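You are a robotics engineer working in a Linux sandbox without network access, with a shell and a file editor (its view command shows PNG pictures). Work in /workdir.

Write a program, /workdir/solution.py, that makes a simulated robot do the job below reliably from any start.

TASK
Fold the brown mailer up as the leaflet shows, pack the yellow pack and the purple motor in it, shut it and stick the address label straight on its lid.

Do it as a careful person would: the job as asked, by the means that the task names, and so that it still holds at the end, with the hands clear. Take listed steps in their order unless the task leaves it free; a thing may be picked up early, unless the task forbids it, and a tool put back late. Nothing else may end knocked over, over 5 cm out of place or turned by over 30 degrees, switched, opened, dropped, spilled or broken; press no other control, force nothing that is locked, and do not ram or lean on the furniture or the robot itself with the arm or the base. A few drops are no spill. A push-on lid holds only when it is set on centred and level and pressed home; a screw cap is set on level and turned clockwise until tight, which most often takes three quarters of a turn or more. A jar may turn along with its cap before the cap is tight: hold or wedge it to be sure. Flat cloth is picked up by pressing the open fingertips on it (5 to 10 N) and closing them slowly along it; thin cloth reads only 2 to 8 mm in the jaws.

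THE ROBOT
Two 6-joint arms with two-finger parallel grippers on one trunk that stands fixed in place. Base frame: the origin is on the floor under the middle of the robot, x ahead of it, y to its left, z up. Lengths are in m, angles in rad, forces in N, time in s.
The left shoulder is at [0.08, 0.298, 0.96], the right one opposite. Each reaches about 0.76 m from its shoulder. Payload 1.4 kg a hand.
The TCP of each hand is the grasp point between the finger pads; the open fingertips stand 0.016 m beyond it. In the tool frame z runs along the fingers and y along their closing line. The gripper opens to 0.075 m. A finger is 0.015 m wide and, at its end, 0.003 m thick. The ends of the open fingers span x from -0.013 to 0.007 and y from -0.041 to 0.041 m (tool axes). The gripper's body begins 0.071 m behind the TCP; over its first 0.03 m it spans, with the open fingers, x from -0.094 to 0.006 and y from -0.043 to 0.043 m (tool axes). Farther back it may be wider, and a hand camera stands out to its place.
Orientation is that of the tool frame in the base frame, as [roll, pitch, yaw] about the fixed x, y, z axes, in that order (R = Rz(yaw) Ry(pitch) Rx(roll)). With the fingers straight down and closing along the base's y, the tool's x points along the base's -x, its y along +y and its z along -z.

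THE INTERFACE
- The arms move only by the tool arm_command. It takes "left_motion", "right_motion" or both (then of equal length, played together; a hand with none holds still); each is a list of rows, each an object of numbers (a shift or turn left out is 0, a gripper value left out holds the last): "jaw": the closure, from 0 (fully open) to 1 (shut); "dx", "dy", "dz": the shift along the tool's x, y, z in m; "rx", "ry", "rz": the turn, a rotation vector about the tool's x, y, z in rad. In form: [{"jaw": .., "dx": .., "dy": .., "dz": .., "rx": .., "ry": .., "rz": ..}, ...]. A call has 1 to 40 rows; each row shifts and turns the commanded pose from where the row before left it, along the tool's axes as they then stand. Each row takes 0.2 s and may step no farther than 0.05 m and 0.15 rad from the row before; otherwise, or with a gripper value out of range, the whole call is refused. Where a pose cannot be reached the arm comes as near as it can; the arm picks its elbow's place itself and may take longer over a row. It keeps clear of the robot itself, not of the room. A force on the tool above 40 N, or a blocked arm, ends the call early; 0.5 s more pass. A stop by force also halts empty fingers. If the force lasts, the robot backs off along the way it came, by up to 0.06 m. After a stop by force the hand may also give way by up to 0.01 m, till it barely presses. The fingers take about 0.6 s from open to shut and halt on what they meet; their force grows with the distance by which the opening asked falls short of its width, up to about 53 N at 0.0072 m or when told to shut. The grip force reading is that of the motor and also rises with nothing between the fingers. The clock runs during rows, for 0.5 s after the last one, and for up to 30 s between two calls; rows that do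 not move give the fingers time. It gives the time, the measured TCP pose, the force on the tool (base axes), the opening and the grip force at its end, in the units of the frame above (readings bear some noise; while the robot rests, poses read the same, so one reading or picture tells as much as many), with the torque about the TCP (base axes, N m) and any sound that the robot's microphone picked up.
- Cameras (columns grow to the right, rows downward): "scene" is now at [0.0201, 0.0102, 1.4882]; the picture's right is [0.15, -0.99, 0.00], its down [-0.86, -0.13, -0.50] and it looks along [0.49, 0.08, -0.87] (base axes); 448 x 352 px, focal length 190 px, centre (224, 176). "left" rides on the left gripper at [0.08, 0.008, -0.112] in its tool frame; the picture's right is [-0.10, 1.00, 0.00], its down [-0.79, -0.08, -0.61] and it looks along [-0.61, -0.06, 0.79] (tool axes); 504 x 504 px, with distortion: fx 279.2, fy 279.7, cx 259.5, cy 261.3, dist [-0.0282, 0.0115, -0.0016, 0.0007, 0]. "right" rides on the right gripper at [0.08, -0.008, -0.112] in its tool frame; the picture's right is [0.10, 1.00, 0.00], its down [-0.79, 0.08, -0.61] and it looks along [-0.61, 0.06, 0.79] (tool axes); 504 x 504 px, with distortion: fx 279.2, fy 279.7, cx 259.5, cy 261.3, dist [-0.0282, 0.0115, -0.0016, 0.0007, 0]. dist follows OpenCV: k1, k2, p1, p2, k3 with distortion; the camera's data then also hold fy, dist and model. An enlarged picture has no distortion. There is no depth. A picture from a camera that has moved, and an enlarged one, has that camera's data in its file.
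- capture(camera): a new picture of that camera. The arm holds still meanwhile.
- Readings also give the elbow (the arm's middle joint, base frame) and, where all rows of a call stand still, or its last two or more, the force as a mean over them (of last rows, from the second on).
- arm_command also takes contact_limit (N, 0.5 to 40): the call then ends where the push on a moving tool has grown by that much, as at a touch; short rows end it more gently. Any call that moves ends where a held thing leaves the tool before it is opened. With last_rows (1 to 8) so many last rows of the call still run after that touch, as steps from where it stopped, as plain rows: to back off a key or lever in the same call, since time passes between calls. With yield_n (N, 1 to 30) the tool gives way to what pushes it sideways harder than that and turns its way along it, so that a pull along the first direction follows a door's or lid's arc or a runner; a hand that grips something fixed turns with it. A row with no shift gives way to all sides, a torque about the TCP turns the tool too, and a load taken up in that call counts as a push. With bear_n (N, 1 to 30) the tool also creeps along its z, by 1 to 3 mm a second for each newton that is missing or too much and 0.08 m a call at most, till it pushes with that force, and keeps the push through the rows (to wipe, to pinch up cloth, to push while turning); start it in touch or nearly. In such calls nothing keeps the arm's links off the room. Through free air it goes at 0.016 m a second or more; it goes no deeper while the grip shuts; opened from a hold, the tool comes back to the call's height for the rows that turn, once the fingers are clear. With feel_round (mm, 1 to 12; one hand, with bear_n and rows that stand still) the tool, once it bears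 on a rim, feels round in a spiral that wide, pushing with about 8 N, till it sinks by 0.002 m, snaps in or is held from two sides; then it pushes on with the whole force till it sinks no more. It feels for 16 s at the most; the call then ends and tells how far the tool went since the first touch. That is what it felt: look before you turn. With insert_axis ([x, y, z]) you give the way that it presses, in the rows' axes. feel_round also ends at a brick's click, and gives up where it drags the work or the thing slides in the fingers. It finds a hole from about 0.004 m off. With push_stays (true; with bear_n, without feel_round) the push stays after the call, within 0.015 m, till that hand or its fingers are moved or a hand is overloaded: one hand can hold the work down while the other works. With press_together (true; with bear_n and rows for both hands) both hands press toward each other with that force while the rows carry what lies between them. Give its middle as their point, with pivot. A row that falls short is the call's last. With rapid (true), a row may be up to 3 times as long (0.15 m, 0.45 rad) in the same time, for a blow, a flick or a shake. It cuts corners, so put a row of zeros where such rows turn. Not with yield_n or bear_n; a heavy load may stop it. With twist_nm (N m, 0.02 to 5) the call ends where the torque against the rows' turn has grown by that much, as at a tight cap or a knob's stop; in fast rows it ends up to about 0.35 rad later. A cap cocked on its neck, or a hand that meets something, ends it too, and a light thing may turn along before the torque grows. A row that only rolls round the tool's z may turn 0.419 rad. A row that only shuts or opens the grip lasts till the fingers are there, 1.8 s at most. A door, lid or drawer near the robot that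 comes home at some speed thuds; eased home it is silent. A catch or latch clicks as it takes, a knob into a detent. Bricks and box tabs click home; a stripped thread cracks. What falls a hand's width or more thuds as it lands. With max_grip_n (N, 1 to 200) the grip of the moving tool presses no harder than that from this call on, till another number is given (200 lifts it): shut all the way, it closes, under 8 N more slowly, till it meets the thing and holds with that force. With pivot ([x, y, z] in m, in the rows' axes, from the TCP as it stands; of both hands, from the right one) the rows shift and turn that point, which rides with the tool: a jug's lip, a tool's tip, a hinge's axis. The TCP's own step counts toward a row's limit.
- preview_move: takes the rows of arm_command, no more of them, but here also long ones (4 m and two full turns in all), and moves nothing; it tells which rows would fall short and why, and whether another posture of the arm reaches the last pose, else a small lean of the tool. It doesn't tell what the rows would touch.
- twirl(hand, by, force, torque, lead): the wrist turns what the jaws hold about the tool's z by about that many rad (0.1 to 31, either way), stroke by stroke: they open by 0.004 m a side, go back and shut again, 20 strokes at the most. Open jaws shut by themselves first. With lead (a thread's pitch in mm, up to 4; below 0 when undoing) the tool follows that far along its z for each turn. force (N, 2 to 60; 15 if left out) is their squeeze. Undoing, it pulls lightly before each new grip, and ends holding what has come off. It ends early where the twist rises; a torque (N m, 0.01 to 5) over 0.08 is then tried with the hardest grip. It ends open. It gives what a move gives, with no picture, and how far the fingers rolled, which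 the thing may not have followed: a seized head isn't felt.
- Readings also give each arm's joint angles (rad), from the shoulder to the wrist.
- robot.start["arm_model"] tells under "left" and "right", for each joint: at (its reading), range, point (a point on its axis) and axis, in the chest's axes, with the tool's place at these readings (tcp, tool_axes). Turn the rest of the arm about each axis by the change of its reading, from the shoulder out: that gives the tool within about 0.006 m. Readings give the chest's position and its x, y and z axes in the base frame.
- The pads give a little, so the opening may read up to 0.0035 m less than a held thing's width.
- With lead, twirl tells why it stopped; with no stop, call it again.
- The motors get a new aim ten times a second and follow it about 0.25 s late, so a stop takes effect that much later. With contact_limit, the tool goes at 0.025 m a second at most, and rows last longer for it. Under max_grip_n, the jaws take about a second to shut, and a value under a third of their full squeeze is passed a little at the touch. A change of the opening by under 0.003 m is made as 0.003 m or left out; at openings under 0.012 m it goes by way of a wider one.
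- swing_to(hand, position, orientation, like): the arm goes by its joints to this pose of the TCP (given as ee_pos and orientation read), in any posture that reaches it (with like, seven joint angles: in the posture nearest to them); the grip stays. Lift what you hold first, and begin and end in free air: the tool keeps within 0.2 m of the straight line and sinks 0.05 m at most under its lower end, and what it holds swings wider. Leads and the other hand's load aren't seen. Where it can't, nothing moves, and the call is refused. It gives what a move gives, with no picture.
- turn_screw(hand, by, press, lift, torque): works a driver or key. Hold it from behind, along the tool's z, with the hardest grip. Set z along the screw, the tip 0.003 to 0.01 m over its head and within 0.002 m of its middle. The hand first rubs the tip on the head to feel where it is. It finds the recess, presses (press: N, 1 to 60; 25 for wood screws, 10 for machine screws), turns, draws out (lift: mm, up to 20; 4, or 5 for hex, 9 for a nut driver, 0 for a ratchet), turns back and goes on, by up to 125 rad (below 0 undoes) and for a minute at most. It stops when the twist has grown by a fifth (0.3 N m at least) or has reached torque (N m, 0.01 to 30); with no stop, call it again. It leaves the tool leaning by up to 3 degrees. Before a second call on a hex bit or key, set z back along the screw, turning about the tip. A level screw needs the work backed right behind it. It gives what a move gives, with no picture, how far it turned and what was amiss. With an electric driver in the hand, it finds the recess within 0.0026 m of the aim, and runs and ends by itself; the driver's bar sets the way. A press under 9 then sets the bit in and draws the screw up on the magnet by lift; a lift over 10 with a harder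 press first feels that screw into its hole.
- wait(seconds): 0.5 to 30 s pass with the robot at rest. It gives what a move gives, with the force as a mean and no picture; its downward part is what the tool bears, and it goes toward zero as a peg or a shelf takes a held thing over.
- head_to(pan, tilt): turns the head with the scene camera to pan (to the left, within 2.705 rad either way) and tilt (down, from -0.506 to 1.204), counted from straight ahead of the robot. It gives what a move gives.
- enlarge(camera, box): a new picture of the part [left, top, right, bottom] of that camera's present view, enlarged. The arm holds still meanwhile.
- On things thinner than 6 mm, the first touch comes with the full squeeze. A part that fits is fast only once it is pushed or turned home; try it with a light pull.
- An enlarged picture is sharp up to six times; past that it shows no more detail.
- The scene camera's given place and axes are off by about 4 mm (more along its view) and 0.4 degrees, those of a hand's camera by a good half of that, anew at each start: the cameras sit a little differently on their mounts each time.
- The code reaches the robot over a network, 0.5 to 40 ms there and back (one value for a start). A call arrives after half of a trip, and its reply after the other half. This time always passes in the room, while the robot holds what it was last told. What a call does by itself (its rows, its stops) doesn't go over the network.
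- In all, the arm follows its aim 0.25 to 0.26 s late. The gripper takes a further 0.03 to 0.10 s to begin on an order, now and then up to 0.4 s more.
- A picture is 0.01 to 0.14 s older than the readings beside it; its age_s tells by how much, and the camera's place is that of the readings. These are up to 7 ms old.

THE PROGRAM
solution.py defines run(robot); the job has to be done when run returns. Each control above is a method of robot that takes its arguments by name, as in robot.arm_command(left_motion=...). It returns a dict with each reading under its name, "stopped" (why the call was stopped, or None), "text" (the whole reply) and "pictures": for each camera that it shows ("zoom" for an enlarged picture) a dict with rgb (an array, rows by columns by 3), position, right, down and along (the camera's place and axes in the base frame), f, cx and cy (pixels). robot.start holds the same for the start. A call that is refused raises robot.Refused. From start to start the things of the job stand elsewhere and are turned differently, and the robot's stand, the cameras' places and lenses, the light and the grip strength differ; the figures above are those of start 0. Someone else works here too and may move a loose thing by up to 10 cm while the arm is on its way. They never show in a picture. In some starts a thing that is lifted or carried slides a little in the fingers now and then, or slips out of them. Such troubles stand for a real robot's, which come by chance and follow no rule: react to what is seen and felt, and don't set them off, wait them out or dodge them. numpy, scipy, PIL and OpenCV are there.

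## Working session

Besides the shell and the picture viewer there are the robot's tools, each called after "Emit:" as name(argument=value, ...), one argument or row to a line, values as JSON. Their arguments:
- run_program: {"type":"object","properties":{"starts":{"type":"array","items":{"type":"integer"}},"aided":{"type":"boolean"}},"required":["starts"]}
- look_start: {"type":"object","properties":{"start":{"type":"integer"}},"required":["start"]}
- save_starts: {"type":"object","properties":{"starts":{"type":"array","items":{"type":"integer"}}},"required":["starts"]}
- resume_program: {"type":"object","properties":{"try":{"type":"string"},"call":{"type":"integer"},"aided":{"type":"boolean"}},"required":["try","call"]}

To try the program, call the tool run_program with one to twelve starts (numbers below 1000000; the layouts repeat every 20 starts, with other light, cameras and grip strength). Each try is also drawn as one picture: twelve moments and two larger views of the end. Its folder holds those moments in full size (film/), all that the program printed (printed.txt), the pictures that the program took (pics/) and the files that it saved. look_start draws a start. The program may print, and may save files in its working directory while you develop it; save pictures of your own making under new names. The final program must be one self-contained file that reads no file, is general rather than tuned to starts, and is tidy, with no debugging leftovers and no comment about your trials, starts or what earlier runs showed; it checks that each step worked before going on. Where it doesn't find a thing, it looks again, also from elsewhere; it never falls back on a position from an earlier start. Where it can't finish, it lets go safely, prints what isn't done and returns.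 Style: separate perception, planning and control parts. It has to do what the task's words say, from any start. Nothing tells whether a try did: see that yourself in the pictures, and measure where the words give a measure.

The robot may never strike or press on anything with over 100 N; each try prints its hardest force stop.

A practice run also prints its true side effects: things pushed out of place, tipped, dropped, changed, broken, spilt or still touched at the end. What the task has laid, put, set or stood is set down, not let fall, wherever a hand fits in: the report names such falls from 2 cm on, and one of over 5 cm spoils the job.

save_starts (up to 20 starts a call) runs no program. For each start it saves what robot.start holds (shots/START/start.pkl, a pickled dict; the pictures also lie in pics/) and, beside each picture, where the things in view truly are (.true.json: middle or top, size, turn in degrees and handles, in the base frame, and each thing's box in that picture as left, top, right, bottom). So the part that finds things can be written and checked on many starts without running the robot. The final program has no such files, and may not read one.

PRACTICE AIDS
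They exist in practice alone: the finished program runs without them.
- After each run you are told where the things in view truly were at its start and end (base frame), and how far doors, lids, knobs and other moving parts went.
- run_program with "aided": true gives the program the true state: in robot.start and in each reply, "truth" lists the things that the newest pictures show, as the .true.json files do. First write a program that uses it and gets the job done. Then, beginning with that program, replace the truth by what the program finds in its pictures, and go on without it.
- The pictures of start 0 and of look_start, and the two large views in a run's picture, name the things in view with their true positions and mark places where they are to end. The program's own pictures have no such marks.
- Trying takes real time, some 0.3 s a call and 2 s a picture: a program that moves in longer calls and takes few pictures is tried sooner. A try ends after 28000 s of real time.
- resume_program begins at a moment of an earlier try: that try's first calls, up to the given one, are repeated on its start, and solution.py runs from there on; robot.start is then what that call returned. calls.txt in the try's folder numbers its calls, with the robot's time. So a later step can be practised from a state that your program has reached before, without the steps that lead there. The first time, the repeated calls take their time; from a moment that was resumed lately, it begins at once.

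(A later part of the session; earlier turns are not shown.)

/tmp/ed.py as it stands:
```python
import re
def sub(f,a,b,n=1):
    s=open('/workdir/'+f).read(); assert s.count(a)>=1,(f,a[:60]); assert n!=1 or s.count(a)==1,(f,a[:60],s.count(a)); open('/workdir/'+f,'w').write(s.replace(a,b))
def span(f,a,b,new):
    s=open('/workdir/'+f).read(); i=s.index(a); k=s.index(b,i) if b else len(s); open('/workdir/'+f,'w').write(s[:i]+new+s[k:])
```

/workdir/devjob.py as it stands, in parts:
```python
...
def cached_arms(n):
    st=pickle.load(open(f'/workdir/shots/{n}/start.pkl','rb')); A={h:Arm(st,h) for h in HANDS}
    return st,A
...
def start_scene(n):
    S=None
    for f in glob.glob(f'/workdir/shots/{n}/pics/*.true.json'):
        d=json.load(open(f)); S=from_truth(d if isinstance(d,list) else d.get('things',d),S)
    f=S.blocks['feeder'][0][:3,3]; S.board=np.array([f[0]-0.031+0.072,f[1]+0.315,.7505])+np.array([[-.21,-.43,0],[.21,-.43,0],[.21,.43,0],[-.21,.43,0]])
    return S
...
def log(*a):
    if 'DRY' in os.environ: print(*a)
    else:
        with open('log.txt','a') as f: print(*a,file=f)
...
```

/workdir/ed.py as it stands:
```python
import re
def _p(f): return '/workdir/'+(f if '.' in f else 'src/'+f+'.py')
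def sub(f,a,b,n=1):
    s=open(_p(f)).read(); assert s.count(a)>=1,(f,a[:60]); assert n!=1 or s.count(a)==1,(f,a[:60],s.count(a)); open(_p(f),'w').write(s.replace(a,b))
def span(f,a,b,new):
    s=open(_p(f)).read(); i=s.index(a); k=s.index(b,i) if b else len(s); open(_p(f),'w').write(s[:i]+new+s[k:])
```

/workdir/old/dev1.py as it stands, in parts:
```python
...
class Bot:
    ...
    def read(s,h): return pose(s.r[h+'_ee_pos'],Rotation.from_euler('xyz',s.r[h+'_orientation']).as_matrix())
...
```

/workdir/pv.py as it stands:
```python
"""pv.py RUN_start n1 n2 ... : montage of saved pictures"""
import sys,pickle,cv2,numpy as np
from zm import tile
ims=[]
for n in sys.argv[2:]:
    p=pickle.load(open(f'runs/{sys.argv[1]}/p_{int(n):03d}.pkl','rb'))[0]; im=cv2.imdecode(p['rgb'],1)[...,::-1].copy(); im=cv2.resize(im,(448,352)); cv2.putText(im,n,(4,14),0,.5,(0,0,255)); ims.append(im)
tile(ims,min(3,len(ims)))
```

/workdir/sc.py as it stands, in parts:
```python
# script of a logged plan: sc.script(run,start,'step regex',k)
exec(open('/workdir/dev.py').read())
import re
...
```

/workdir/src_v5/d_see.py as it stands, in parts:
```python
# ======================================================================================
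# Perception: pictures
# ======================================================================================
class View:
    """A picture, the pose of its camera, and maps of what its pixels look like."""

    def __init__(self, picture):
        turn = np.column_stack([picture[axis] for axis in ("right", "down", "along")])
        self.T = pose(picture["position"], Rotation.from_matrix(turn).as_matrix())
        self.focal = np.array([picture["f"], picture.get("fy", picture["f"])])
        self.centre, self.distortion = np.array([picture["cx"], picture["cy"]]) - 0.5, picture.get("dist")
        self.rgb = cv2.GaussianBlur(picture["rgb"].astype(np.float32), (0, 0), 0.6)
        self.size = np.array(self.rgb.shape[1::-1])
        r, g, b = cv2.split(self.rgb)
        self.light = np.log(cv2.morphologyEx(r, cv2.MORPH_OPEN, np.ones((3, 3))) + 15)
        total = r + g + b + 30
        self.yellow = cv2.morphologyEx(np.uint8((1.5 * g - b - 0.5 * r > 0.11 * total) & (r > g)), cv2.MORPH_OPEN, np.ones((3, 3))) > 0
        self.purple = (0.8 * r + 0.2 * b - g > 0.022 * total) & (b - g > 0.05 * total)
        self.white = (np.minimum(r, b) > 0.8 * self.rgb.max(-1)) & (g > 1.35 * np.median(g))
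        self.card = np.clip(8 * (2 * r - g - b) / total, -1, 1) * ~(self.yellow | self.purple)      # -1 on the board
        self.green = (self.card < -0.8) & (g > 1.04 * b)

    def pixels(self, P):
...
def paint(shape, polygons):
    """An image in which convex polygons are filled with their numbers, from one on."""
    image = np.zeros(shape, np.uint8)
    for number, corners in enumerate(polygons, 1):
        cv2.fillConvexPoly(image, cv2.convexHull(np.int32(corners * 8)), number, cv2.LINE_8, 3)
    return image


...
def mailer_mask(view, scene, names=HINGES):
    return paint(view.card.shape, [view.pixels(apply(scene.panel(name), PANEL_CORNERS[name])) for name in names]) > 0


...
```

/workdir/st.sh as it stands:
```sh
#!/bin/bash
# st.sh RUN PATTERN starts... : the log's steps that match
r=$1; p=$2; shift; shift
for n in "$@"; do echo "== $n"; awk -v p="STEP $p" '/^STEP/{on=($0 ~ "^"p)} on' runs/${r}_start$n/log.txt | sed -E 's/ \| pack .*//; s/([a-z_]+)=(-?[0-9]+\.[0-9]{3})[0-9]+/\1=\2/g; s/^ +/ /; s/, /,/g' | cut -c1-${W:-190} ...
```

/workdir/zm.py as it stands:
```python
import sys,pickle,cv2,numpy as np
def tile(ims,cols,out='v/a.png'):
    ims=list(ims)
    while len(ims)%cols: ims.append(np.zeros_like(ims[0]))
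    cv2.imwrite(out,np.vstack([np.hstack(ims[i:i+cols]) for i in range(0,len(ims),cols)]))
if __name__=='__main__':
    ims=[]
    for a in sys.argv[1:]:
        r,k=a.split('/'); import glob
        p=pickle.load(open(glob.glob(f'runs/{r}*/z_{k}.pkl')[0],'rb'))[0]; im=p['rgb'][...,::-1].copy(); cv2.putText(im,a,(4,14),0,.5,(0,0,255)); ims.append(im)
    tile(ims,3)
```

Emit:
save_starts(
  starts=[30000,30001,30002,30003,30004,30005,30006,30007,30008,30009,30010,30011,30012,30013,30014,30015,30016,30017,30018,30019],
)

```text
shots/30000: start.pkl, pics/000_scene.true.json, pics/000_right.true.json, pics/000_left.true.json
shots/30001: start.pkl, pics/000_scene.true.json, pics/000_right.true.json, pics/000_left.true.json
shots/30002: start.pkl, pics/000_scene.true.json, pics/000_right.true.json, pics/000_left.true.json
shots/30003: start.pkl, pics/000_scene.true.json, pics/000_right.true.json, pics/000_left.true.json
shots/30004: start.pkl, pics/000_scene.true.json, pics/000_right.true.json, pics/000_left.true.json
shots/30005: start.pkl, pics/000_scene.true.json, pics/000_right.true.json, pics/000_left.true.json
shots/30006: start.pkl, pics/000_scene.true.json, pics/000_right.true.json, pics/000_left.true.json
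shots/30007: start.pkl, pics/000_scene.true.json, pics/000_right.true.json, pics/000_left.true.json
shots/30008: start.pkl, pics/000_scene.true.json, pics/000_right.true.json, pics/000_left.true.json
shots/30009: start.pkl, pics/000_scene.true.json, pics/000_right.true.json, pics/000_left.true.json
shots/30010: start.pkl, pics/000_scene.true.json, pics/000_right.true.json, pics/000_left.true.json
shots/30011: start.pkl, pics/000_scene.true.json, pics/000_right.true.json, pics/000_left.true.json
shots/30012: start.pkl, pics/000_scene.true.json, pics/000_right.true.json, pics/000_left.true.json
shots/30013: start.pkl, pics/000_scene.true.json, pics/000_right.true.json, pics/000_left.true.json
shots/30014: start.pkl, pics/000_scene.true.json, pics/000_right.true.json, pics/000_left.true.json
shots/30015: start.pkl, pics/000_scene.true.json, pics/000_right.true.json, pics/000_left.true.json
shots/30016: start.pkl, pics/000_scene.true.json, pics/000_right.true.json, pics/000_left.true.json
shots/30017: start.pkl, pics/000_scene.true.json, pics/000_right.true.json, pics/000_left.true.json
shots/30018: start.pkl, pics/000_scene.true.json, pics/000_right.true.json, pics/000_left.true.json
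shots/30019: start.pkl, pics/000_scene.true.json, pics/000_right.true.json, pics/000_left.true.json
```

Emit:
save_starts(
  starts=[30020,30021,30022,30023,30024,30025,30026,30027,30028,30029,30030,30031,30032,30033,30034,30035,30036,30037,30038,30039],
)

```text
shots/30020: start.pkl, pics/000_scene.true.json, pics/000_right.true.json, pics/000_left.true.json
shots/30021: start.pkl, pics/000_scene.true.json, pics/000_right.true.json, pics/000_left.true.json
shots/30022: start.pkl, pics/000_scene.true.json, pics/000_right.true.json, pics/000_left.true.json
shots/30023: start.pkl, pics/000_scene.true.json, pics/000_right.true.json, pics/000_left.true.json
shots/30024: start.pkl, pics/000_scene.true.json, pics/000_right.true.json, pics/000_left.true.json
shots/30025: start.pkl, pics/000_scene.true.json, pics/000_right.true.json, pics/000_left.true.json
shots/30026: start.pkl, pics/000_scene.true.json, pics/000_right.true.json, pics/000_left.true.json
shots/30027: start.pkl, pics/000_scene.true.json, pics/000_right.true.json, pics/000_left.true.json
shots/30028: start.pkl, pics/000_scene.true.json, pics/000_right.true.json, pics/000_left.true.json
shots/30029: start.pkl, pics/000_scene.true.json, pics/000_right.true.json, pics/000_left.true.json
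shots/30030: start.pkl, pics/000_scene.true.json, pics/000_right.true.json, pics/000_left.true.json
shots/30031: start.pkl, pics/000_scene.true.json, pics/000_right.true.json, pics/000_left.true.json
shots/30032: start.pkl, pics/000_scene.true.json, pics/000_right.true.json, pics/000_left.true.json
shots/30033: start.pkl, pics/000_scene.true.json, pics/000_right.true.json, pics/000_left.true.json
shots/30034: start.pkl, pics/000_scene.true.json, pics/000_right.true.json, pics/000_left.true.json
shots/30035: start.pkl, pics/000_scene.true.json, pics/000_right.true.json, pics/000_left.true.json
shots/30036: start.pkl, pics/000_scene.true.json, pics/000_right.true.json, pics/000_left.true.json
shots/30037: start.pkl, pics/000_scene.true.json, pics/000_right.true.json, pics/000_left.true.json
shots/30038: start.pkl, pics/000_scene.true.json, pics/000_right.true.json, pics/000_left.true.json
shots/30039: start.pkl, pics/000_scene.true.json, pics/000_right.true.json, pics/000_left.true.json
```

Emit:
save_starts(
  starts=[30040,30041,30042,30043,30044,30045,30046,30047,30048,30049,30050,30051,30052,30053,30054,30055,30056,30057,30058,30059],
)

```text
shots/30040: start.pkl, pics/000_scene.true.json, pics/000_right.true.json, pics/000_left.true.json
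shots/30041: start.pkl, pics/000_scene.true.json, pics/000_right.true.json, pics/000_left.true.json
shots/30042: start.pkl, pics/000_scene.true.json, pics/000_right.true.json, pics/000_left.true.json
shots/30043: start.pkl, pics/000_scene.true.json, pics/000_right.true.json, pics/000_left.true.json
shots/30044: start.pkl, pics/000_scene.true.json, pics/000_right.true.json, pics/000_left.true.json
shots/30045: start.pkl, pics/000_scene.true.json, pics/000_right.true.json, pics/000_left.true.json
shots/30046: start.pkl, pics/000_scene.true.json, pics/000_right.true.json, pics/000_left.true.json
shots/30047: start.pkl, pics/000_scene.true.json, pics/000_right.true.json, pics/000_left.true.json
shots/30048: start.pkl, pics/000_scene.true.json, pics/000_right.true.json, pics/000_left.true.json
shots/30049: start.pkl, pics/000_scene.true.json, pics/000_right.true.json, pics/000_left.true.json
shots/30050: start.pkl, pics/000_scene.true.json, pics/000_right.true.json, pics/000_left.true.json
shots/30051: start.pkl, pics/000_scene.true.json, pics/000_right.true.json, pics/000_left.true.json
shots/30052: start.pkl, pics/000_scene.true.json, pics/000_right.true.json, pics/000_left.true.json
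shots/30053: start.pkl, pics/000_scene.true.json, pics/000_right.true.json, pics/000_left.true.json
shots/30054: start.pkl, pics/000_scene.true.json, pics/000_right.true.json, pics/000_left.true.json
shots/30055: start.pkl, pics/000_scene.true.json, pics/000_right.true.json, pics/000_left.true.json
shots/30056: start.pkl, pics/000_scene.true.json, pics/000_right.true.json, pics/000_left.true.json
shots/30057: start.pkl, pics/000_scene.true.json, pics/000_right.true.json, pics/000_left.true.json
shots/30058: start.pkl, pics/000_scene.true.json, pics/000_right.true.json, pics/000_left.true.json
shots/30059: start.pkl, pics/000_scene.true.json, pics/000_right.true.json, pics/000_left.true.json
```

```bash
cd /workdir && cat dev.py | head -30; cat > col.py <<'E'
import pickle,glob,numpy as np,cv2,json
exec(open('/workdir/dev.py').read().split('def run')[0]) if 0 else None
ims=[];names=[]
for d in sorted(glob.glob('shots/*'),key=lambda s:int(s[6:])):
    st=pickle.load(open(d+'/start.pkl','rb')); im=st['pictures']['scene']['rgb']; ims.append(im); names.append(d[6:])
m=np.array([im.reshape(-1,3).mean(0) for im in ims]); k=np.argsort(m[:,0]/m[:,2])
print(len(ims)); 
sel=list(k[:5])+list(k[-5:])+list(np.argsort(m.sum(1))[[0,1,2,-2,-1]])
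k2=np.argsort(m[:,1]**2/m[:,0]/m[:,2]); sel+=list(k2[[0,1,2,-2,-1]])
T=[]
for i in sel:
    im=cv2.resize(ims[i][40:300,60:400],(340,260)).copy(); cv2.putText(im,names[i],(5,20),0,.7,(255,0,0),2); T.append(im)
cv2.imwrite('v/a.png',np.vstack([np.hstack(T[i:i+5]) for i in range(0,20,5)])[...,::-1])
E
python col.py
```

```text
import pickle,time,os,glob,json,sys,types,traceback
sys.path.insert(0,"/workdir")
os.environ.setdefault('OMP_NUM_THREADS','1'); os.environ.setdefault('OPENBLAS_NUM_THREADS','1')
sol=sys.modules['sol']=types.ModuleType('sol')
for f in sorted(glob.glob(os.environ.get('SRC','/workdir/src')+'/[a-z]_*.py'))+['/workdir/devjob.py']: exec(compile(open(f).read(),f,'exec'),vars(sol))
globals().update({k:v for k,v in vars(sol).items() if not k.startswith('__')})
cv2.setNumThreads(1)
100
```

View /workdir/v/a.png

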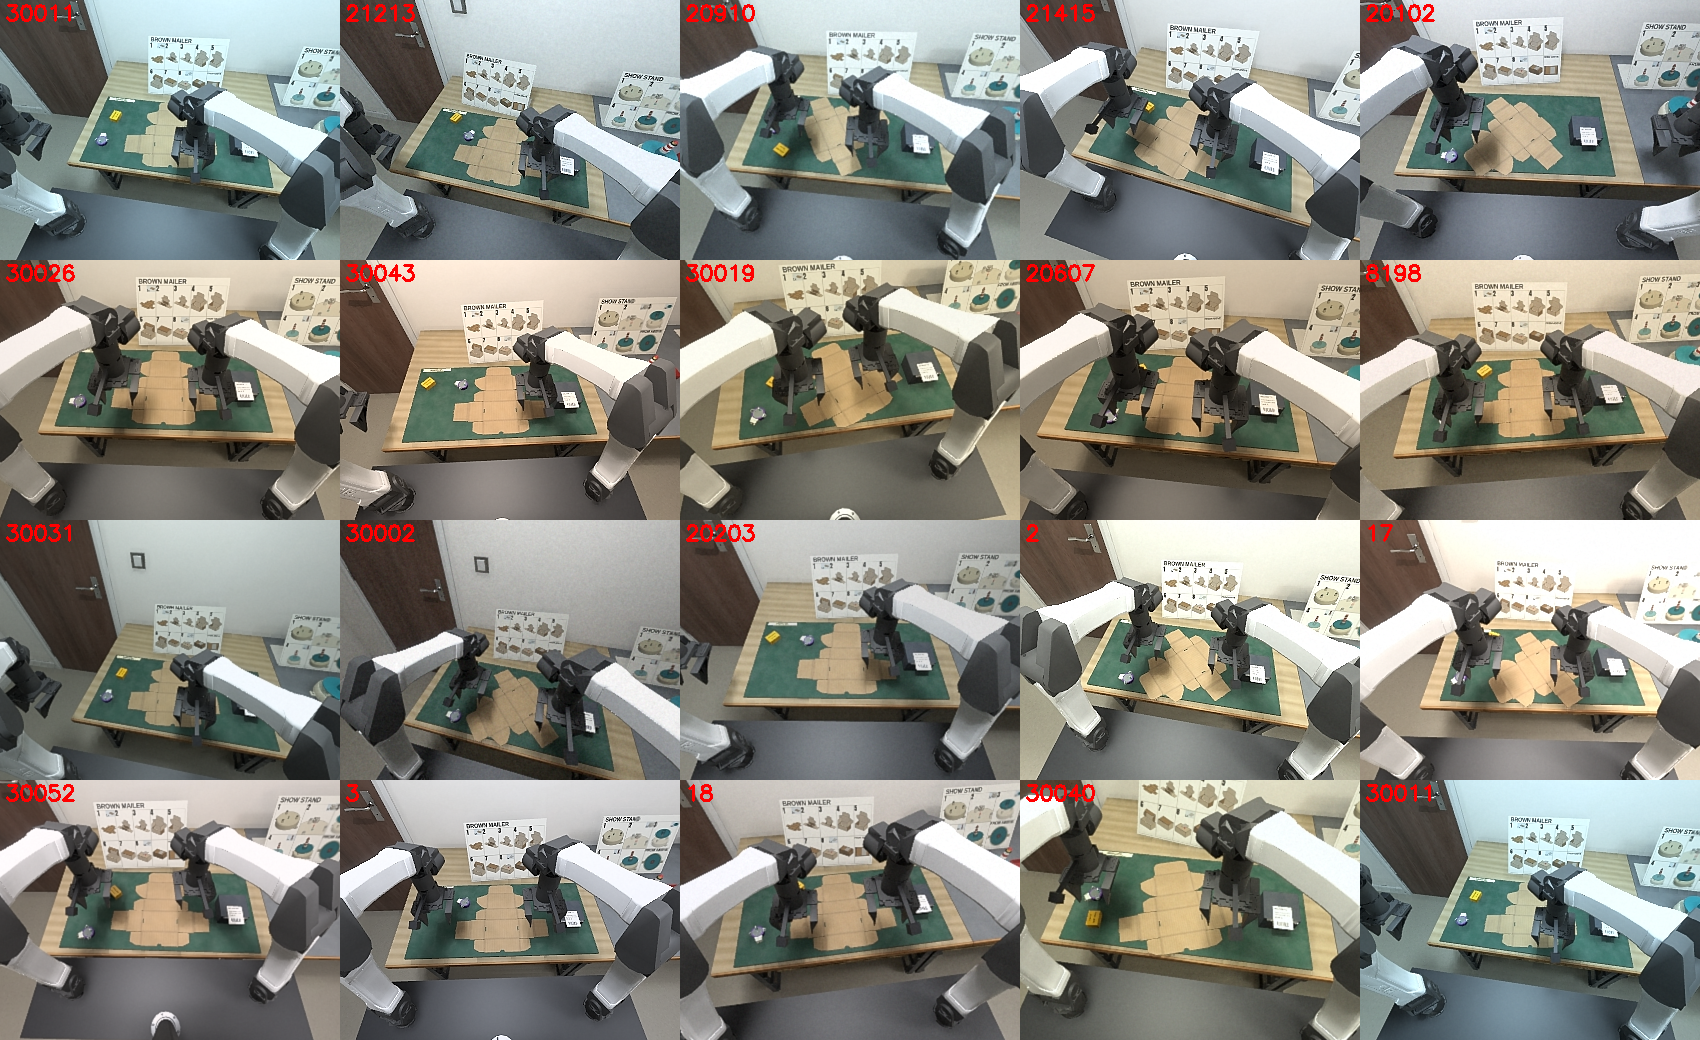

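```bash
cd /workdir && cat > col2.py <<'E'
exec(open('/workdir/dev.py').read())
D={}
for d in sorted(glob.glob('shots/*'),key=lambda s:int(s[6:])):
    n=d[6:]; st=pickle.load(open(d+'/start.pkl','rb'))
    try: S=start_scene(n)
    except Exception as e: continue
    for cam,p in st['pictures'].items():
        v=View(p); rgb=v.rgb; L=np.log(rgb+3); ch=np.stack([L[...,0]-L[...,1],L[...,2]-L[...,1]],-1)
        card=cv2.erode(np.uint8(mailer_mask(v,S)),np.ones((7,7)))>0
        rim=np.linspace(S.board,np.roll(S.board,1,0),30).reshape(-1,3)
        board=(paint(card.shape,[v.pixels(rim)])>0)
        card&=(ch[...,0]-ch[...,1]>0.15)&(rgb[...,1]>60); board&=(ch[...,0]<-0.15)&(ch.sum(-1)<-0.35)&(rgb[...,1]>40)
        if card.sum()>200 and board.sum()>200: D[n,cam]=np.r_[np.median(ch[card],0),np.median(ch[board],0),np.median(rgb[card][:,1]),np.median(rgb[board][:,1])]
pickle.dump(D,open('col2.pkl','wb'))
for cam in('scene','left','right'):
    A=np.array([x for k,x in D.items() if k[1]==cam]); print(cam,len(A)); A=np.c_[A,A[:,2:4]-A[:,:2]]
    for q in(0,5,50,95,100): print(q,np.percentile(A,q,axis=0).round(2))
for n in ['8198','30011','20607','0','1','2','3']: print(n,*[D.get((n,c),np.zeros(1))[:4].round(2) for c in('scene','left','right')])
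E
python col2.py
```

```text
scene 100
0 [ -0.01  -0.38  -0.49  -0.25 130.78  75.64  -0.49   0.1 ]
5 [  0.08  -0.33  -0.4   -0.21 147.15  86.46  -0.48   0.1 ]
50 [  0.14  -0.27  -0.33  -0.15 176.82 103.04  -0.47   0.11]
95 [  0.19  -0.2   -0.28  -0.08 199.66 120.03  -0.46   0.13]
100 [  0.22  -0.17  -0.25  -0.06 226.   135.09  -0.44   0.14]
left 100
0 [  0.05  -0.38  -0.44  -0.25 135.35  85.06  -0.5    0.1 ]
5 [  0.09  -0.33  -0.4   -0.22 153.91  89.24  -0.49   0.11]
50 [  0.13  -0.26  -0.34  -0.15 176.7  105.47  -0.48   0.11]
95 [  0.19  -0.21  -0.29  -0.1  208.64 127.13  -0.46   0.13]
100 [  0.24  -0.15  -0.24  -0.03 229.5  145.03  -0.41   0.14]
right 99
0 [  0.    -0.38  -0.44  -0.28 105.54  61.45  -0.52   0.08]
5 [  0.1   -0.33  -0.39  -0.22 151.28  86.64  -0.5    0.1 ]
50 [  0.14  -0.27  -0.34  -0.16 176.08 102.48  -0.48   0.11]
95 [  0.19  -0.21  -0.28  -0.1  203.75 126.44  -0.46   0.12]
100 [  0.2   -0.18  -0.26  -0.06 253.92 156.62  -0.36   0.14]
8198 [ 0.2  -0.35 -0.26 -0.25] [ 0.18 -0.33 -0.3  -0.22] [ 0.15 -0.31 -0.33 -0.2 ]
30011 [-0.01 -0.17 -0.49 -0.06] [ 0.09 -0.21 -0.4  -0.1 ] [ 0.12 -0.23 -0.37 -0.12]
20607 [ 0.22 -0.36 -0.25 -0.24] [ 0.2  -0.33 -0.27 -0.21] [ 0.18 -0.32 -0.3  -0.21]
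0 [ 0.16 -0.27 -0.31 -0.16] [ 0.13 -0.27 -0.35 -0.16] [ 0.12 -0.26 -0.36 -0.15]
1 [ 0.15 -0.23 -0.33 -0.12] [ 0.14 -0.25 -0.34 -0.14] [ 0.19 -0.27 -0.3  -0.15]
2 [ 0.13 -0.28 -0.33 -0.17] [ 0.18 -0.32 -0.3  -0.2 ] [ 0.17 -0.3  -0.3  -0.19]
3 [ 0.14 -0.21 -0.35 -0.09] [ 0.13 -0.22 -0.35 -0.11] [ 0.16 -0.29 -0.32 -0.18]
```

```bash
cd /workdir && cat > e5.py <<'E'
from ed import *
sub('d_see','''        self.rgb = cv2.GaussianBlur(picture["rgb"].astype(np.float32), (0, 0), 0.6)
        self.size = np.array(self.rgb.shape[1::-1])
''','''        raw = cv2.GaussianBlur(picture["rgb"].astype(np.float32), (0, 0), 0.6)
        self.rgb, self.size = balanced(raw), np.array(raw.shape[1::-1])
''')
sub('d_see','''        self.white = (np.minimum(r, b) > 0.8 * self.rgb.max(-1)) & (g > 1.35 * np.median(g))
''','''        self.white = (np.minimum(r, b) > 0.8 * self.rgb.max(-1)) & (g > 1.35 * BOARD_COLOUR[1]) | (raw.min(-1) > 245)
''')
sub('d_see','''class View:
''','''BOARD_COLOUR = np.float32([74, 103, 88])


def balanced(rgb):
    """A picture without its camera's colour cast and exposure, as far as the green board in it tells them."""
    r, g, b = cv2.split(rgb)
    board = rgb[(r * b < 0.7 * g * g) & (r < 0.86 * g) & (g > 30)]
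    return rgb * (BOARD_COLOUR / np.median(board, 0)) if len(board) > 1500 else rgb


class View:
''')
E
python e5.py; W=250 ./st.sh 080 'pack' 3084 | head -60
```

```text
== 3084
STEP pack pack try 0 call 311 t=813
 plan move the mailer left u=0.028 skew=-1.82e-05 flip=0.985 room 19 cost 1 3s 
 1 c314 l o36 e[-1,-1,1] F[-1,1,0] | 482 49 -90.0 front=90 back=90 feL=89 outerL=90 topL=90 innerL=89 feR=89 beR=89 outerR=90 topR=90 innerR=90
 2 c316 l o3 e[1,-3,2] F[-1,0,0] | 482 49 -90.0 tip=10 front=90 back=90 feL=89 outerL=89 topL=90 innerL=89 feR=89 beR=89 outerR=90 topR=90 innerR=90
 7 c317 l o3 e[-2,-1,1] F[0,-2,3] | 472 150 -90.0 tip=9 front=90 back=90 feL=89 outerL=89 topL=90 innerL=89 feR=89 beR=89 outerR=90 topR=90 innerR=90
 9 c318 l o36 e[0,1,-3] F[0,0,-1] | 471 149 -91.0 front=90 back=90 feL=89 outerL=90 topL=90 feR=89 beR=89 outerR=90 topR=90 innerR=90 wingR=5
 TROUBLE Postponed 
 look p324 468 143 -90.5 front=80(!89) back=89 feL=91 beL=89 outerL=89 topL=89 innerL=89 feR=90 beR=88 outerR=86 topR=90 innerR=90 wingR=5 
STEP pack pack try 0 call 325 t=835
 close p326 pack 525 499 68 (-5 -2 -0) motor 261 399 130 (0 1 0) feeder 386 -127 -91 (3 2 -0)
 plan move the pack left quarter=2.84 tilt=34.3 lean=0.000 turn=0 about=-0.755 room 6 cost 14 2s 
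 1 c329 l o68 e[0,1,2] F[-3,-1,-1] | 471 149 -91.0 front=90 back=90 feL=89 beL=89 outerL=90 topL=90 innerL=89
 confirm 0.09 p330
 2 c334 l o68 e[-3,-1,-4] F[1,0,0] | 471 149 -91.0 front=90 back=90 feL=89 beL=89 outerL=90 topL=90 innerL=89
 3 c336 l o39 e[-2,0,-3] F[0,1,0] | 471 149 -91.0 front=90 back=90 feL=89 beL=89 outerL=90 topL=90 innerL=89
 4 c337 l o39 e[-5,-2,-10] F[0,0,-1] | 471 149 -91.0 front=90 back=90 feL=89 beL=89 outerL=90 topL=90 innerL=89
 6 c339 l o39 e[-1,2,1] F[0,0,1] | 471 149 -91.0 front=90 back=90 outerL=90 topL=90 innerL=89 feR=89 outerR=90 topR=90 innerR=90 wingR=5
 7 c341 l o39 e[0,1,1] F[0,0,0] | 471 149 -91.0 front=90 back=90 outerL=90 topL=90 innerL=89 feR=89 outerR=90 topR=90 innerR=90 wingR=5
 8 c345 l o39 e[2,0,1] F[0,1,0] | 471 149 -91.0 front=90 back=90 feL=89 outerL=90 innerL=89 feR=89 outerR=90 topR=90 innerR=90
 9 c346 l o39 e[-2,1,-2] F[0,1,2] | 471 149 -91.0 front=90 back=90 feL=89 beL=89 outerL=90 innerL=89 feR=89 outerR=90 topR=90 innerR=90
 10 c347 l o46 e[1,0,0] F[0,-1,0] | 471 149 -91.0 front=90 back=90 feL=89 outerL=90 innerL=89 feR=89 outerR=90 topR=90 innerR=90
 12 c348 l o49 e[5,0,-1] F[1,1,-2] | 471 148 -91.0 front=90 back=90 outerL=89 topL=90 innerL=89 feR=89 outerR=90 topR=90 innerR=90 wingR=5
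 13 c349 l o49 e[5,0,-1] F[0,0,0] | 471 148 -91.0 front=90 back=90 outerL=89 topL=90 innerL=89 feR=89 outerR=90 topR=90 innerR=90 wingR=5
 look p351 468 143 -90.6 front=80(!89) back=89 feL=91 beL=89 outerL=89 topL=89 innerL=89 feR=90 beR=88 outerR=86 topR=90 innerR=90 wingR=5 ERR [0. 3. 1.] | packIN 38 13 93 (3 1 -1) motor 261 399 130 (0 1 0) feeder 386 -127 -91 (3 2 -0)
STEP pack motor try 0 call 352 t=871
 close p353 packIN 38 13 93 (3 1 -1) motor 260 399 130 (-1 0 -0) feeder 386 -127 -91 (3 2 -0)
 plan move the motor left quarter=0.71 tilt=25.7 lean=7.11 turn=0.049 about=0.453 room 0 cost 56 2s 
 1 c356 l o54 e[0,1,0] F[-1,0,0] | 471 148 -91.0 front=90 back=90 feL=89 beL=89 outerL=90 topL=90 innerL=89
 confirm 0.12 p357
 2 c359 l o54 e[-1,0,0] F[0,0,0] | 471 148 -91.0 front=90 back=90 feL=89 beL=89 outerL=90 topL=90 innerL=89 feR=89
 3 c361 l o26 e[1,0,0] F[0,0,2] | 471 148 -91.0 front=90 back=90 feL=89 beL=89 outerL=90 topL=90 innerL=89 feR=89
 4 c362 l o26 e[-1,0,-1] F[1,2,-2] | 471 148 -91.0 front=90 back=90 feL=89 beL=89 outerL=90 topL=90 innerL=89 feR=89
 route left None 1.8s
 route left None 1.9s
 close p365 packIN 38 13 93 (3 1 -1) motor 257 398 128 (-1 -1 -1) feeder 386 -127 -91 (3 2 -0)
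 plan move the motor left quarter=1.66 tilt=-9.75 lean=-0.004 turn=0.031 about=0.781 room 11 cost 7 5s 
 1 c368 l o54 e[0,1,1] F[0,-1,1] | 471 148 -91.0 front=90 back=90 feL=89 beL=89 outerL=90 topL=90 innerL=89
 confirm 0.08 p369
 2 c373 l o54 e[-1,-1,0] F[1,1,0] | 471 148 -91.0 front=90 back=90 feL=89 beL=89 outerL=90 topL=90 innerL=89 feR=89
 3 c375 l o42 e[1,0,1] F[-1,-1,2] | 471 148 -91.0 front=90 back=90 feL=89 beL=89 outerL=90 topL=90 innerL=89 feR=89
 4 c376 l o42 e[-1,1,-1] F[0,0,-2] | 471 148 -91.0 front=90 back=90 feL=89 beL=89 outerL=90 topL=90 innerL=89 feR=89
 6 c378 l o42 e[-1,0,0] F[-1,0,-1] | 471 148 -91.0 front=90 back=89 feL=89 beL=89 outerL=90 topL=90 innerL=89
 7 c379 l o42 e[-1,0,1] F[0,0,2] | 471 148 -91.0 front=90 back=89 feL=89 beL=89 outerL=90 topL=90 innerL=89
 8 c380 l o42 e[-1,0,2] F[0,0,0] | 471 148 -91.0 front=90 back=89 feL=89 beL=89 outerL=90 topL=90 innerL=89
 9 c381 l o42 e[-2,-2,-2] F[0,0,-2] | 471 148 -91.0 front=90 back=89 feL=89 beL=89 outerL=90 topL=90 innerL=89
 10 c382 l o42 e[-2,-2,-2] F[0,0,-1] | 471 148 -91.0 front=90 back=89 feL=89 beL=89 outerL=90 topL=90 innerL=89
 look p384 467 143 -90.6 front=80(!89) back=89 feL=91 beL=89 outerL=89 topL=89 innerL=89 feR=90 beR=88 outerR=86 topR=90 innerR=90 wingR=5 ERR [0. 3. 1.] | packIN 38 13 92 (3 1 -2) motor 281 549 179 (1 -8 -1) feeder 386 -127 -90 (3 2 0)
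STEP pack motor try 1 call 385 t=912
 TROUBLE Trouble the motor is not in sight
 TEXT 400 arm_command ['heard: thud']
 look p404 463 144 -90.5 front=80(!89) back=89 feL=91 beL=89 outerL=89 topL=90 innerL=90 feR=90 beR=88 outerR=89 topR=90 innerR=90 wingR=6 ERR [-5.  4.  1.] | packIN 36 12 94 (-3 4 0) motor 402 518 -30 (1 5 -14) feeder 380 -125 -91 (-2 4 -1)
STEP pack motor try 2 call 405 t=921
 close p406 packIN 36 12 94 (-3 4 0) motor 399 516 -29 (-2 2 -13) feeder 380 -125 -91 (-2 4 -1)
 plan move the motor left quarter=2.43 tilt=45.5 lean=0.001 turn=-175 about=0.797 room 11 cost 15 2s 
 1 c409 l o54 e[0,1,2] F[-1,-1,2] | 471 148 -91.0 front=90 back=90 feL=89 beL=89 outerL=90 topL=90 innerL=89
 confirm 0.63 p410
 TROUBLE Postponed the motor has been moved
 look p418 463 144 -90.4 front=81(!89) back=89 feL=91 beL=89 outerL=88 topL=90 innerL=90 feR=90 beR=88 outerR=89 topR=90 innerR=90 wingR=6 ERR [-5.  4.  1.] | packIN 36 12 94 (-3 4 0) motor 401 516 -30 (0 3 -14) feeder 380 -125 -91 (-2 5 -1)
STEP pack motor try 2 call 419 t=936
```

```bash
cd /workdir && W=400 ./st.sh 080 'pack' 3084 | tail -n +61 | sed 's/front=.*|/|/; s/| 471 148.*//' | cut -c1-170 | tail -32; python pv.py 080_start3084 357 369 410 406
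```

```text
 TROUBLE Postponed the motor has been moved
 look p432 463 144 -90.5 | packIN 36 12 93 (-3 4 -1) motor 401 516 -30 (0 3 -14) feeder 381 -124 -90 (-2 5 0)
STEP pack motor try 2 call 433 t=952
 close p434 packIN 36 12 93 (-3 4 -1) motor 399 516 -29 (-2 2 -12) feeder 381 -124 -90 (-2 5 0)
 plan move the motor left quarter=2.74 tilt=45.5 lean=-0.009 turn=-175 about=0.208 room 11 cost 15 2s 
 1 c437 l o54 e[-1,1,3] F[1,0,1] 
 confirm 0.62 p438
 TROUBLE Postponed the motor has been moved
 look p446 463 144 -90.4 | packIN 36 11 93 (-3 4 -1) motor 401 516 -30 (0 3 -14) feeder 380 -124 -90 (-2 5 0)
STEP pack motor try 2 call 447 t=967
 close p448 packIN 36 11 93 (-3 4 -1) motor 399 516 -29 (-2 2 -13) feeder 380 -124 -90 (-2 5 0)
 plan move the motor left quarter=3.08 tilt=45.5 lean=0.000 turn=-175 about=0.57 room 11 cost 15 1s 
 1 c451 l o55 e[-1,3,4] F[-1,0,1] 
 confirm 0.63 p452
 TROUBLE Postponed the motor has been moved
 look p460 463 144 -90.3 | packIN 36 11 94 (-3 4 0) motor 401 516 -30 (0 3 -14) feeder 380 -125 -91 (-2 4 -0)
STEP pack motor try 3 call 461 t=982
 close p462 packIN 36 11 94 (-3 4 0) motor 399 516 -29 (-2 2 -13) feeder 380 -125 -91 (-2 4 -0)
 plan move the motor left quarter=3.62 tilt=45.3 lean=-0.007 turn=-176 about=-0.597 room 11 cost 15 2s 
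 1 c465 l o54 e[-1,4,3] F[-1,-2,0] 
 confirm 0.61 p466
 2 c470 l o54 e[1,0,0] F[-1,-2,0] 
 3 c472 l o46 e[2,3,0] F[1,-1,2] 
 4 c473 l o46 e[-2,1,-8] F[-1,-2,0] 
 6 c475 l o46 e[-2,2,-2] F[0,1,-1] 
 7 c477 l o46 e[-2,2,-1] F[-1,0,0] 
 8 c479 l o46 e[0,1,0] F[0,0,-1] 
 9 c480 l o46 e[-1,-1,-1] F[-1,1,2] 
 10 c481 l o46 e[-1,1,-1] F[0,1,0] 
 11 c482 l o46 e[-2,1,-4] F[1,0,-2] 
 12 c483 l o46 e[-2,2,-4] F[1,0,-2] 
 look p485 463 144 -90.4 | packIN 36 11 94 (-3 4 -0) motorIN -23 4 -90 (169 -391 165) feeder 381 -124 -90 (-2 5 0)
```

View /workdir/v/a.png

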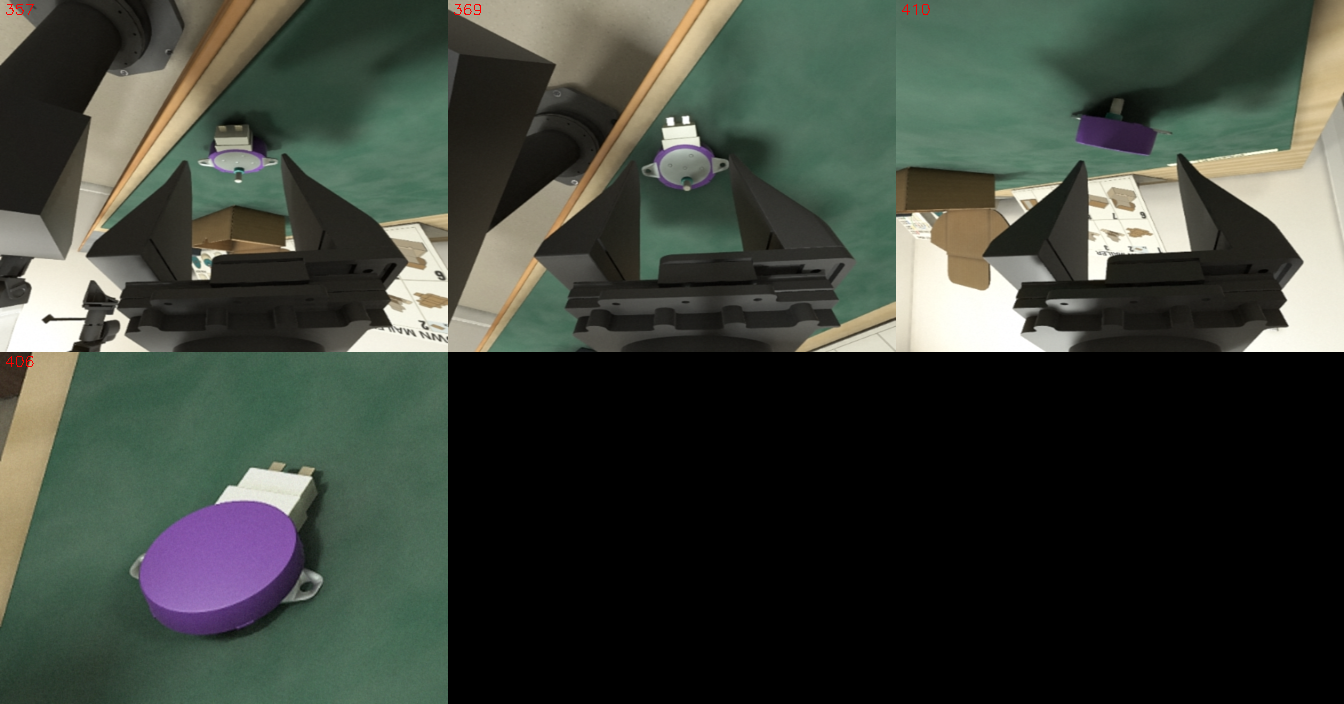

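```bash
cd /workdir && for d in runs/07[7-9]_* runs/080_*; do awk -v d=${d#runs/} '/plan move the motor/{p=$0; k=1} k&&/^ +3 c/{print d, p, $4; k=0}' $d/log.txt; done | sed 's/plan move the motor left//; s/about=[^ ]*//; s/_start/:/' | cut -c1-130; sed -n 1,75p src/e_clear.py
```

```text
079:21    quarter=2.11 tilt=43.8 lean=4.22e-06 turn=180  room 9 cost 15 2s  o26
079:23    quarter=3.81 tilt=40.7 lean=-0.289 turn=-179  room 3 cost 32 3s  o26
079:26    quarter=0.662 tilt=23.2 lean=0.00482 turn=0.0256  room 8 cost 14 2s  o27
079:28    quarter=1.5 tilt=24 lean=0.00149 turn=0.0151  room 7 cost 11 2s  o27
079:29    quarter=2.31 tilt=43.7 lean=0.0125 turn=180  room 9 cost 18 2s  o27
079:30    quarter=1.02 tilt=23.9 lean=0.00395 turn=-0.000986  room 7 cost 11 2s  o26
079:31    quarter=3.97 tilt=44.1 lean=0.0516 turn=-176  room 10 cost 15 3s  o26
079:33    quarter=3.61 tilt=43.7 lean=0.0223 turn=-177  room 10 cost 15 2s  o26
079:37    quarter=1.96 tilt=24.1 lean=-0.00143 turn=-0.013  room 8 cost 11 2s  o27
079:39    quarter=1.33 tilt=22.9 lean=4.06 turn=-0.000273  room 8 cost 17 2s  o27
080:1040    quarter=0.461 tilt=25.2 lean=-0.00675 turn=-0.00621  room 12 cost 5 2s  o26
080:1040    quarter=0.874 tilt=28.3 lean=-12 turn=0.00267  room 1 cost 49 2s  o0
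080:1040    quarter=1.05 tilt=29.7 lean=-2.33 turn=0.00425  room 4 cost 34 2s  o26
080:11253    quarter=3.22 tilt=45 lean=0.00915 turn=-175  room 11 cost 14 2s  o26
080:12277    quarter=1.38 tilt=24.9 lean=-0.014 turn=-0.00245  room 9 cost 8 2s  o27
080:3084    quarter=0.71 tilt=25.7 lean=7.11 turn=0.0495  room 0 cost 56 2s  o26
080:3084    quarter=1.66 tilt=-9.75 lean=-0.00478 turn=0.0314  room 11 cost 7 5s  o42
080:3084    quarter=3.62 tilt=45.3 lean=-0.00774 turn=-176  room 11 cost 15 2s  o46
080:4112    quarter=1.13 tilt=24 lean=0.00223 turn=0.0392  room 7 cost 11 2s  o27
080:5134    quarter=1.64 tilt=25.3 lean=0.00601 turn=0.00133  room 9 cost 9 2s  o26
080:6155    quarter=1.35 tilt=25.6 lean=0.00695 turn=0.00758  room 12 cost 7 2s  o27
080:7176    quarter=1.09 tilt=24.8 lean=-0.0622 turn=-0.0202  room 10 cost 9 2s  o26
080:7176    quarter=0 tilt=24.9 lean=-0.0351 turn=-0.0219  room 11 cost 9 2s  o26
080:9205    quarter=1.73 tilt=36 lean=22 turn=-0.0018  room 1 cost 69 2s  o27


# ======================================================================================
# Planning: room for the arms
# ======================================================================================
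TIP = np.array([0, 0, 0.016])
FULL_OPENING, FINGER_END, FINGER_LENGTH, FINGER_SPREAD, FINGER_WEDGE = 0.075, 0.003, 0.087, 0.8, 0.30
# Balls that cover the wrist and the forearm: how far along the link from the knuckle, how far off it, radius.
WRIST_BALLS = np.array([(0.076, -0.004, 0.032), (0.069, 0.077, 0.03), (0.04, 0.045, 0.028)])
FOREARM_BALLS = np.array([(-0.005, 0, 0.046), (0.04, 0.012, 0.037), (0.088, 0.028, 0.052), (0.14, 0.03, 0.046),
                          (0.19, 0.02, 0.048), (0.243, 0.019, 0.072)])
BALL_RADIUS = np.r_[WRIST_BALLS[:, 2], FOREARM_BALLS[:, 2]]
TRUNK_FRONT, TRUNK_TOP = 0.17, 0.865
BEHIND_BOARD = 0.05        # the leaflet stands this far behind the board
PLENTY, WANTED_ROOM = 0.03, 0.02


def coordinates(T, P):
    """The x, y and z that points have in the frames of a stack of poses."""
    into = np.float32(inv(T)[..., :3, :])
    return np.moveaxis(into[..., :3] @ np.float32(np.swapaxes(P, -1, -2)) + into[..., 3:], -2, 0)


def hand_room(T, P, opening, tips_may_touch=True):
    """Room between points and a hand at these poses."""
    x, y, z = coordinates(T, P)
    y, s = np.abs(y), 0.016 - z
    across = y - np.float32(opening / 2)
    room = np.maximum(np.maximum(np.maximum(-s, s - FINGER_LENGTH), x - 0.007),
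                      np.maximum((-0.01 - FINGER_SPREAD * s - x) * 0.73, np.maximum((across - FINGER_END - FINGER_WEDGE * s) * 0.96, -across)))
    if tips_may_touch:
        room += np.clip(0.014 - 0.3 * s, 0, 0.014) * (1 + np.maximum(room, 0) / 0.004)
    behind = s > (0.055 if tips_may_touch else 0)
    x, y, s = x[behind], y[behind], s[behind]
    body = np.maximum(np.maximum(np.abs(x + 0.044) - 0.05, y - 0.044), np.abs(s - 0.102) - 0.015)
    housing = np.maximum(np.sqrt((x + 0.044) ** 2 + y * y) - 0.032, np.abs(s - 0.16) - 0.05)
    camera = np.sqrt((x - 0.082) ** 2 + y * y + (s - 0.132) ** 2) - 0.026
    stalk = np.maximum(np.sqrt(y * y + (s - 0.136) ** 2) - 0.012, np.abs(x - 0.03) - 0.05)
    room[behind] = np.min([room[behind], body, housing, camera, stalk], 0)
    return room


def finger_corners(opening, s):
    """The outer corners of both fingers, s behind their ends."""
    return [(0.007 - k * (0.017 + FINGER_SPREAD * s), sign * (opening / 2 + FINGER_END + FINGER_WEDGE * s), 0.016 - s)
            for k in (0, 1) for sign in (-1, 1)]


def hand_parts(opening):
    """The corners of each finger and of the hand's body."""
    fingers = np.array(finger_corners(opening, 0) + finger_corners(opening, FINGER_LENGTH))
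    fingers = np.vstack([fingers, np.clip(fingers, (-1, -opening / 2 - 1e-6, -1), (1, opening / 2 + 1e-6, 1))])
    return fingers[fingers[:, 1] < 0], fingers[fingers[:, 1] > 0], block((-0.094, -0.048, -0.13), (0.006, 0.048, -0.071))


def hand_points(opening):
    """Points on the surface of a hand, in the tool frame."""
    P = [p for s in (0, 0.02, 0.04, 0.06, 0.08) for p in finger_corners(opening, s)]
    P += [(x, y, z) for x in (-0.094, -0.044, 0.006) for y in (-0.044, 0, 0.044) for z in (-0.071, -0.101)]
    P += [(0.032 * cos(a) - 0.044, 0.032 * sin(a), z) for a in range(0, 360, 60) for z in (-0.13, -0.17)]
    P += [(0.082 + 0.017 * a, 0.02 * b, -0.116 + 0.017 * c) for a in (-1, 1) for b in (-1, 1) for c in (-1, 1)]
    return np.array(P + [(0.02, 0, -0.12), (0.05, 0, -0.12)])


class Limb:
    """An arm and its hand at a stack of joint angles: where it truly is, or where the robot takes it to be.

    The load is a block in the tool frame."""

    def __init__(self, arm, q, opening, truly=True, load=None):
        self.q, self.opening, self.load = q, opening, load
        foot = arm.foot if truly else np.eye(4)
        T, P, A = arm.chain(q + arm.deviation(q) if truly else q)
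        self.T = foot @ T
        elbow, knuckle, wrist, across = P[:, 2], P[:, 3], P[:, 4], A[:, 1]
```

```bash
cd /workdir && for s in 1040 7176; do W=400 ./st.sh 080 'pack motor' $s | sed 's/front=.*|/|/; s/| 4[0-9][0-9] 1[0-9][0-9].*//; s/feeder.*//' | cut -c1-150 | tail -n +7 | grep -v '^ [124678] c'; done; for s in 6155 12277; do grep -E 'STEP|look' runs/080_start$s/log.txt | sed 's/front=.*|/|/; s/feeder.*//' | sed -n '/STEP pack motor/,$p' | cut -c1-130 | head -24; done
```

```text
 3 c382 l o26 e[0,1,-1] F[0,0,1] | 470 26 -90.0 front=90 back=89 feL=89 beL=89 outerL=90 topL=91 innerL=88
 9 c392 l o26 e[-2,1,-1] F[-3,2,1] | 470 26 -90.0 front=90 back=89 feL=89 beL=89 outerL=90 topL=91 innerL=88 feR=89 outerR=90 innerR=89
 10 c393 l o32 e[0,0,0] F[0,1,1] | 470 26 -90.0 front=90 back=89 feL=89 beL=89 outerL=90 topL=91 innerL=88 feR=89 outerR=90 innerR=89
 11 c394 l o32 e[1,0,0] F[2,-3,0] | 470 26 -90.0 front=90 back=89 feL=89 beL=89 outerL=90 topL=91 innerL=88 outerR=89 topR=91
 12 c395 l o32 e[1,0,-1] F[0,0,-2] | 470 26 -90.0 front=90 back=89 feL=89 beL=89 outerL=90 topL=91 innerL=88 outerR=89 topR=91
 look p397 470 21 -90.3 | packIN 38 10 90 (9 -0 1) motorIN -23 3 -90 (1 -1 0) 
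STEP pack motor try 1 call 422 t=1061
 close p423 packIN 33 9 99 (2 0 0) motorIN -34 2 -73 (1 -0 0) 
 plan move the motor left quarter=0.874 tilt=28.3 lean=-12 turn=0.002 about=-0.222 room 1 cost 49 2s 
 3 c431 l o0 e[4,10,10] F[-2,1,8] | 469 16 -94.0 front=91 back=90 feL=90 beL=90 outerL=90 topL=91 innerL=88 wingL=25 innerR=89
 TROUBLE Trouble the jaws missed the motor
 look p439 469 13 -94.0 | packIN 31 11 101 (3 1 3) motorIN -36 16 -71 (1 -0 -1) 
STEP pack motor try 2 call 440 t=1087
 close p441 packIN 31 11 101 (3 1 3) motorIN -36 15 -71 (1 -0 -1) 
 plan move the motor left quarter=1.05 tilt=29.7 lean=-2.33 turn=0.004 about=0.345 room 4 cost 34 2s 
 3 c449 l o26 e[-1,2,-2] F[-2,1,1] | 471 17 -92.0 front=89 back=89 feL=89 beL=89 outerL=90 topL=91 innerL=88 feR=89 outerR=90 innerR=89
 9 c458 l o26 e[3,-3,5] F[-3,3,5] | 469 21 -91.0 front=89 back=89 feL=89 beL=89 outerL=90 topL=91 innerL=88 feR=89 outerR=90 innerR=89
 10 c459 l o32 e[4,-3,2] F[0,2,1] | 469 21 -91.0 front=89 back=89 feL=89 beL=89 outerL=90 topL=91 innerL=88 feR=89 outerR=90 innerR=89
 11 c460 l o32 e[2,-1,-2] F[0,0,-1] | 469 21 -91.0 front=89 back=89 feL=89 beL=89 outerL=90 topL=91 innerL=88 wingL=25 outerR=89 topR=91
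 12 c461 l o32 e[2,-1,-2] F[0,0,-1] | 469 21 -91.0 front=89 back=89 feL=89 beL=89 outerL=90 topL=91 innerL=88 wingL=25 outerR=89 topR=91
 look p463 469 17 -91.2 | packIN 32 9 96 (2 -0 -2) motorIN -18 13 -91 (4 -1 1) 
 3 c408 l o26 e[-1,0,-2] F[0,0,0] 
 TEXT 410 arm_command ['stopped in row 4 (left hand): the held thing left the tool; the commanded pose is now the measured one']
 TROUBLE Trouble stopped in row 4 (left hand): the held thing left the tool; the commanded pose is now the measured one
 look p418 470 129 -90.0 | packIN 39 10 92 (6 1 -2) motor 510 462 -95 (4 -3 -4) 
STEP pack motor try 1 call 419 t=956
 close p420 packIN 39 10 92 (6 1 -2) motor 507 462 -94 (1 -3 -3) 
 plan move the motor left quarter=0 tilt=24.9 lean=-0.035 turn=-0.021 about=0.011 room 11 cost 9 2s 
 confirm 0.09 p424
 3 c429 l o26 e[0,0,-2] F[0,-2,0] 
 9 c439 l o26 e[-3,1,-1] F[0,0,-1] 
 10 c440 l o32 e[3,-1,1] F[0,0,0] 
 11 c441 l o32 e[3,0,1] F[-1,1,-1] 
 12 c442 l o32 e[3,0,0] F[0,-1,-1] 
 look p444 470 129 -90.0 | packIN 39 9 92 (5 2 -1) motorIN -26 7 -90 (2 2 -1) 
STEP pack motor try 0 call 334 t=839
  look p360 468 59 -90.1 | packIN 38 11 98 (1 1 0) motorIN -24 4 -90 (1 1 -1) 
STEP fold_wing L try 0 call 361 t=870
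  look p372 467 54 -92.0 | packIN 35 13 101 (1 1 1) motorIN -27 2 -83 (0 1 -0) 
STEP fold_wing L try 1 call 373 t=909
  look p384 470 47 -95.2 | packIN 31 14 106 (2 0 -0) motorIN -28 -4 -82 (-0 0 -1) 
STEP fold_wing L try 2 call 385 t=946
  look p396 473 41 -97.8 | packIN 25 17 110 (1 1 0) motorIN -29 -10 -82 (0 1 -1) 
STEP pack pack try 1 call 397 t=983
  look p404 473 41 -98.0 | packIN 25 17 111 (1 0 0) motorIN -29 -11 -83 (-0 1 -2) 
STEP fold_wing L try 3 call 405 t=992
  look p418 466 3 -91.7 | packIN 26 17 108 (1 -0 -2) motorIN -29 -11 -83 (-1 0 -1) 
STEP fold_wing L try 3 call 419 t=1027
  look p430 468 -3 -94.2 | packIN 19 17 107 (1 0 -3) motorIN -30 -12 -79 (0 0 -1) 
STEP fold_wing L try 4 call 431 t=1064
STEP pack motor try 0 call 452 t=1040
  look p478 467 19 -89.7 | packIN 38 10 90 (8 -1 -0) motorIN -21 4 -90 (1 -1 1) 
STEP fold_wing L try 0 call 479 t=1071
  look p498 467 15 -91.0 | packIN 34 8 94 (2 1 -0) motorIN -23 4 -89 (2 -0 -0) 
STEP fold_wing L try 1 call 499 t=1111
  look p518 467 12 -92.1 | packIN 34 10 94 (1 0 -1) motorIN -25 5 -87 (1 -0 -1) 
STEP fold_wing R try 0 call 519 t=1153
  look p538 468 13 -91.7 | packIN 36 10 91 (1 -1 -1) motorIN -24 5 -88 (1 -0 -0) 
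STEP fold_wing R try 1 call 539 t=1196
  look p558 468 15 -91.1 | packIN 35 11 91 (2 -1 -0) motorIN -24 8 -89 (1 -1 1) 
STEP fold_wing R try 2 call 559 t=1235
  look p578 469 16 -90.6 | packIN 34 12 91 (1 0 -0) motorIN -25 10 -89 (2 -0 1) 
STEP fold_wing R try 3 call 579 t=1289
  look p598 469 19 -90.4 | packIN 36 12 90 (1 -0 -1) motorIN -25 7 -92 (2 -0 -2) 
STEP fold_wing R try 4 call 599 t=1337
```

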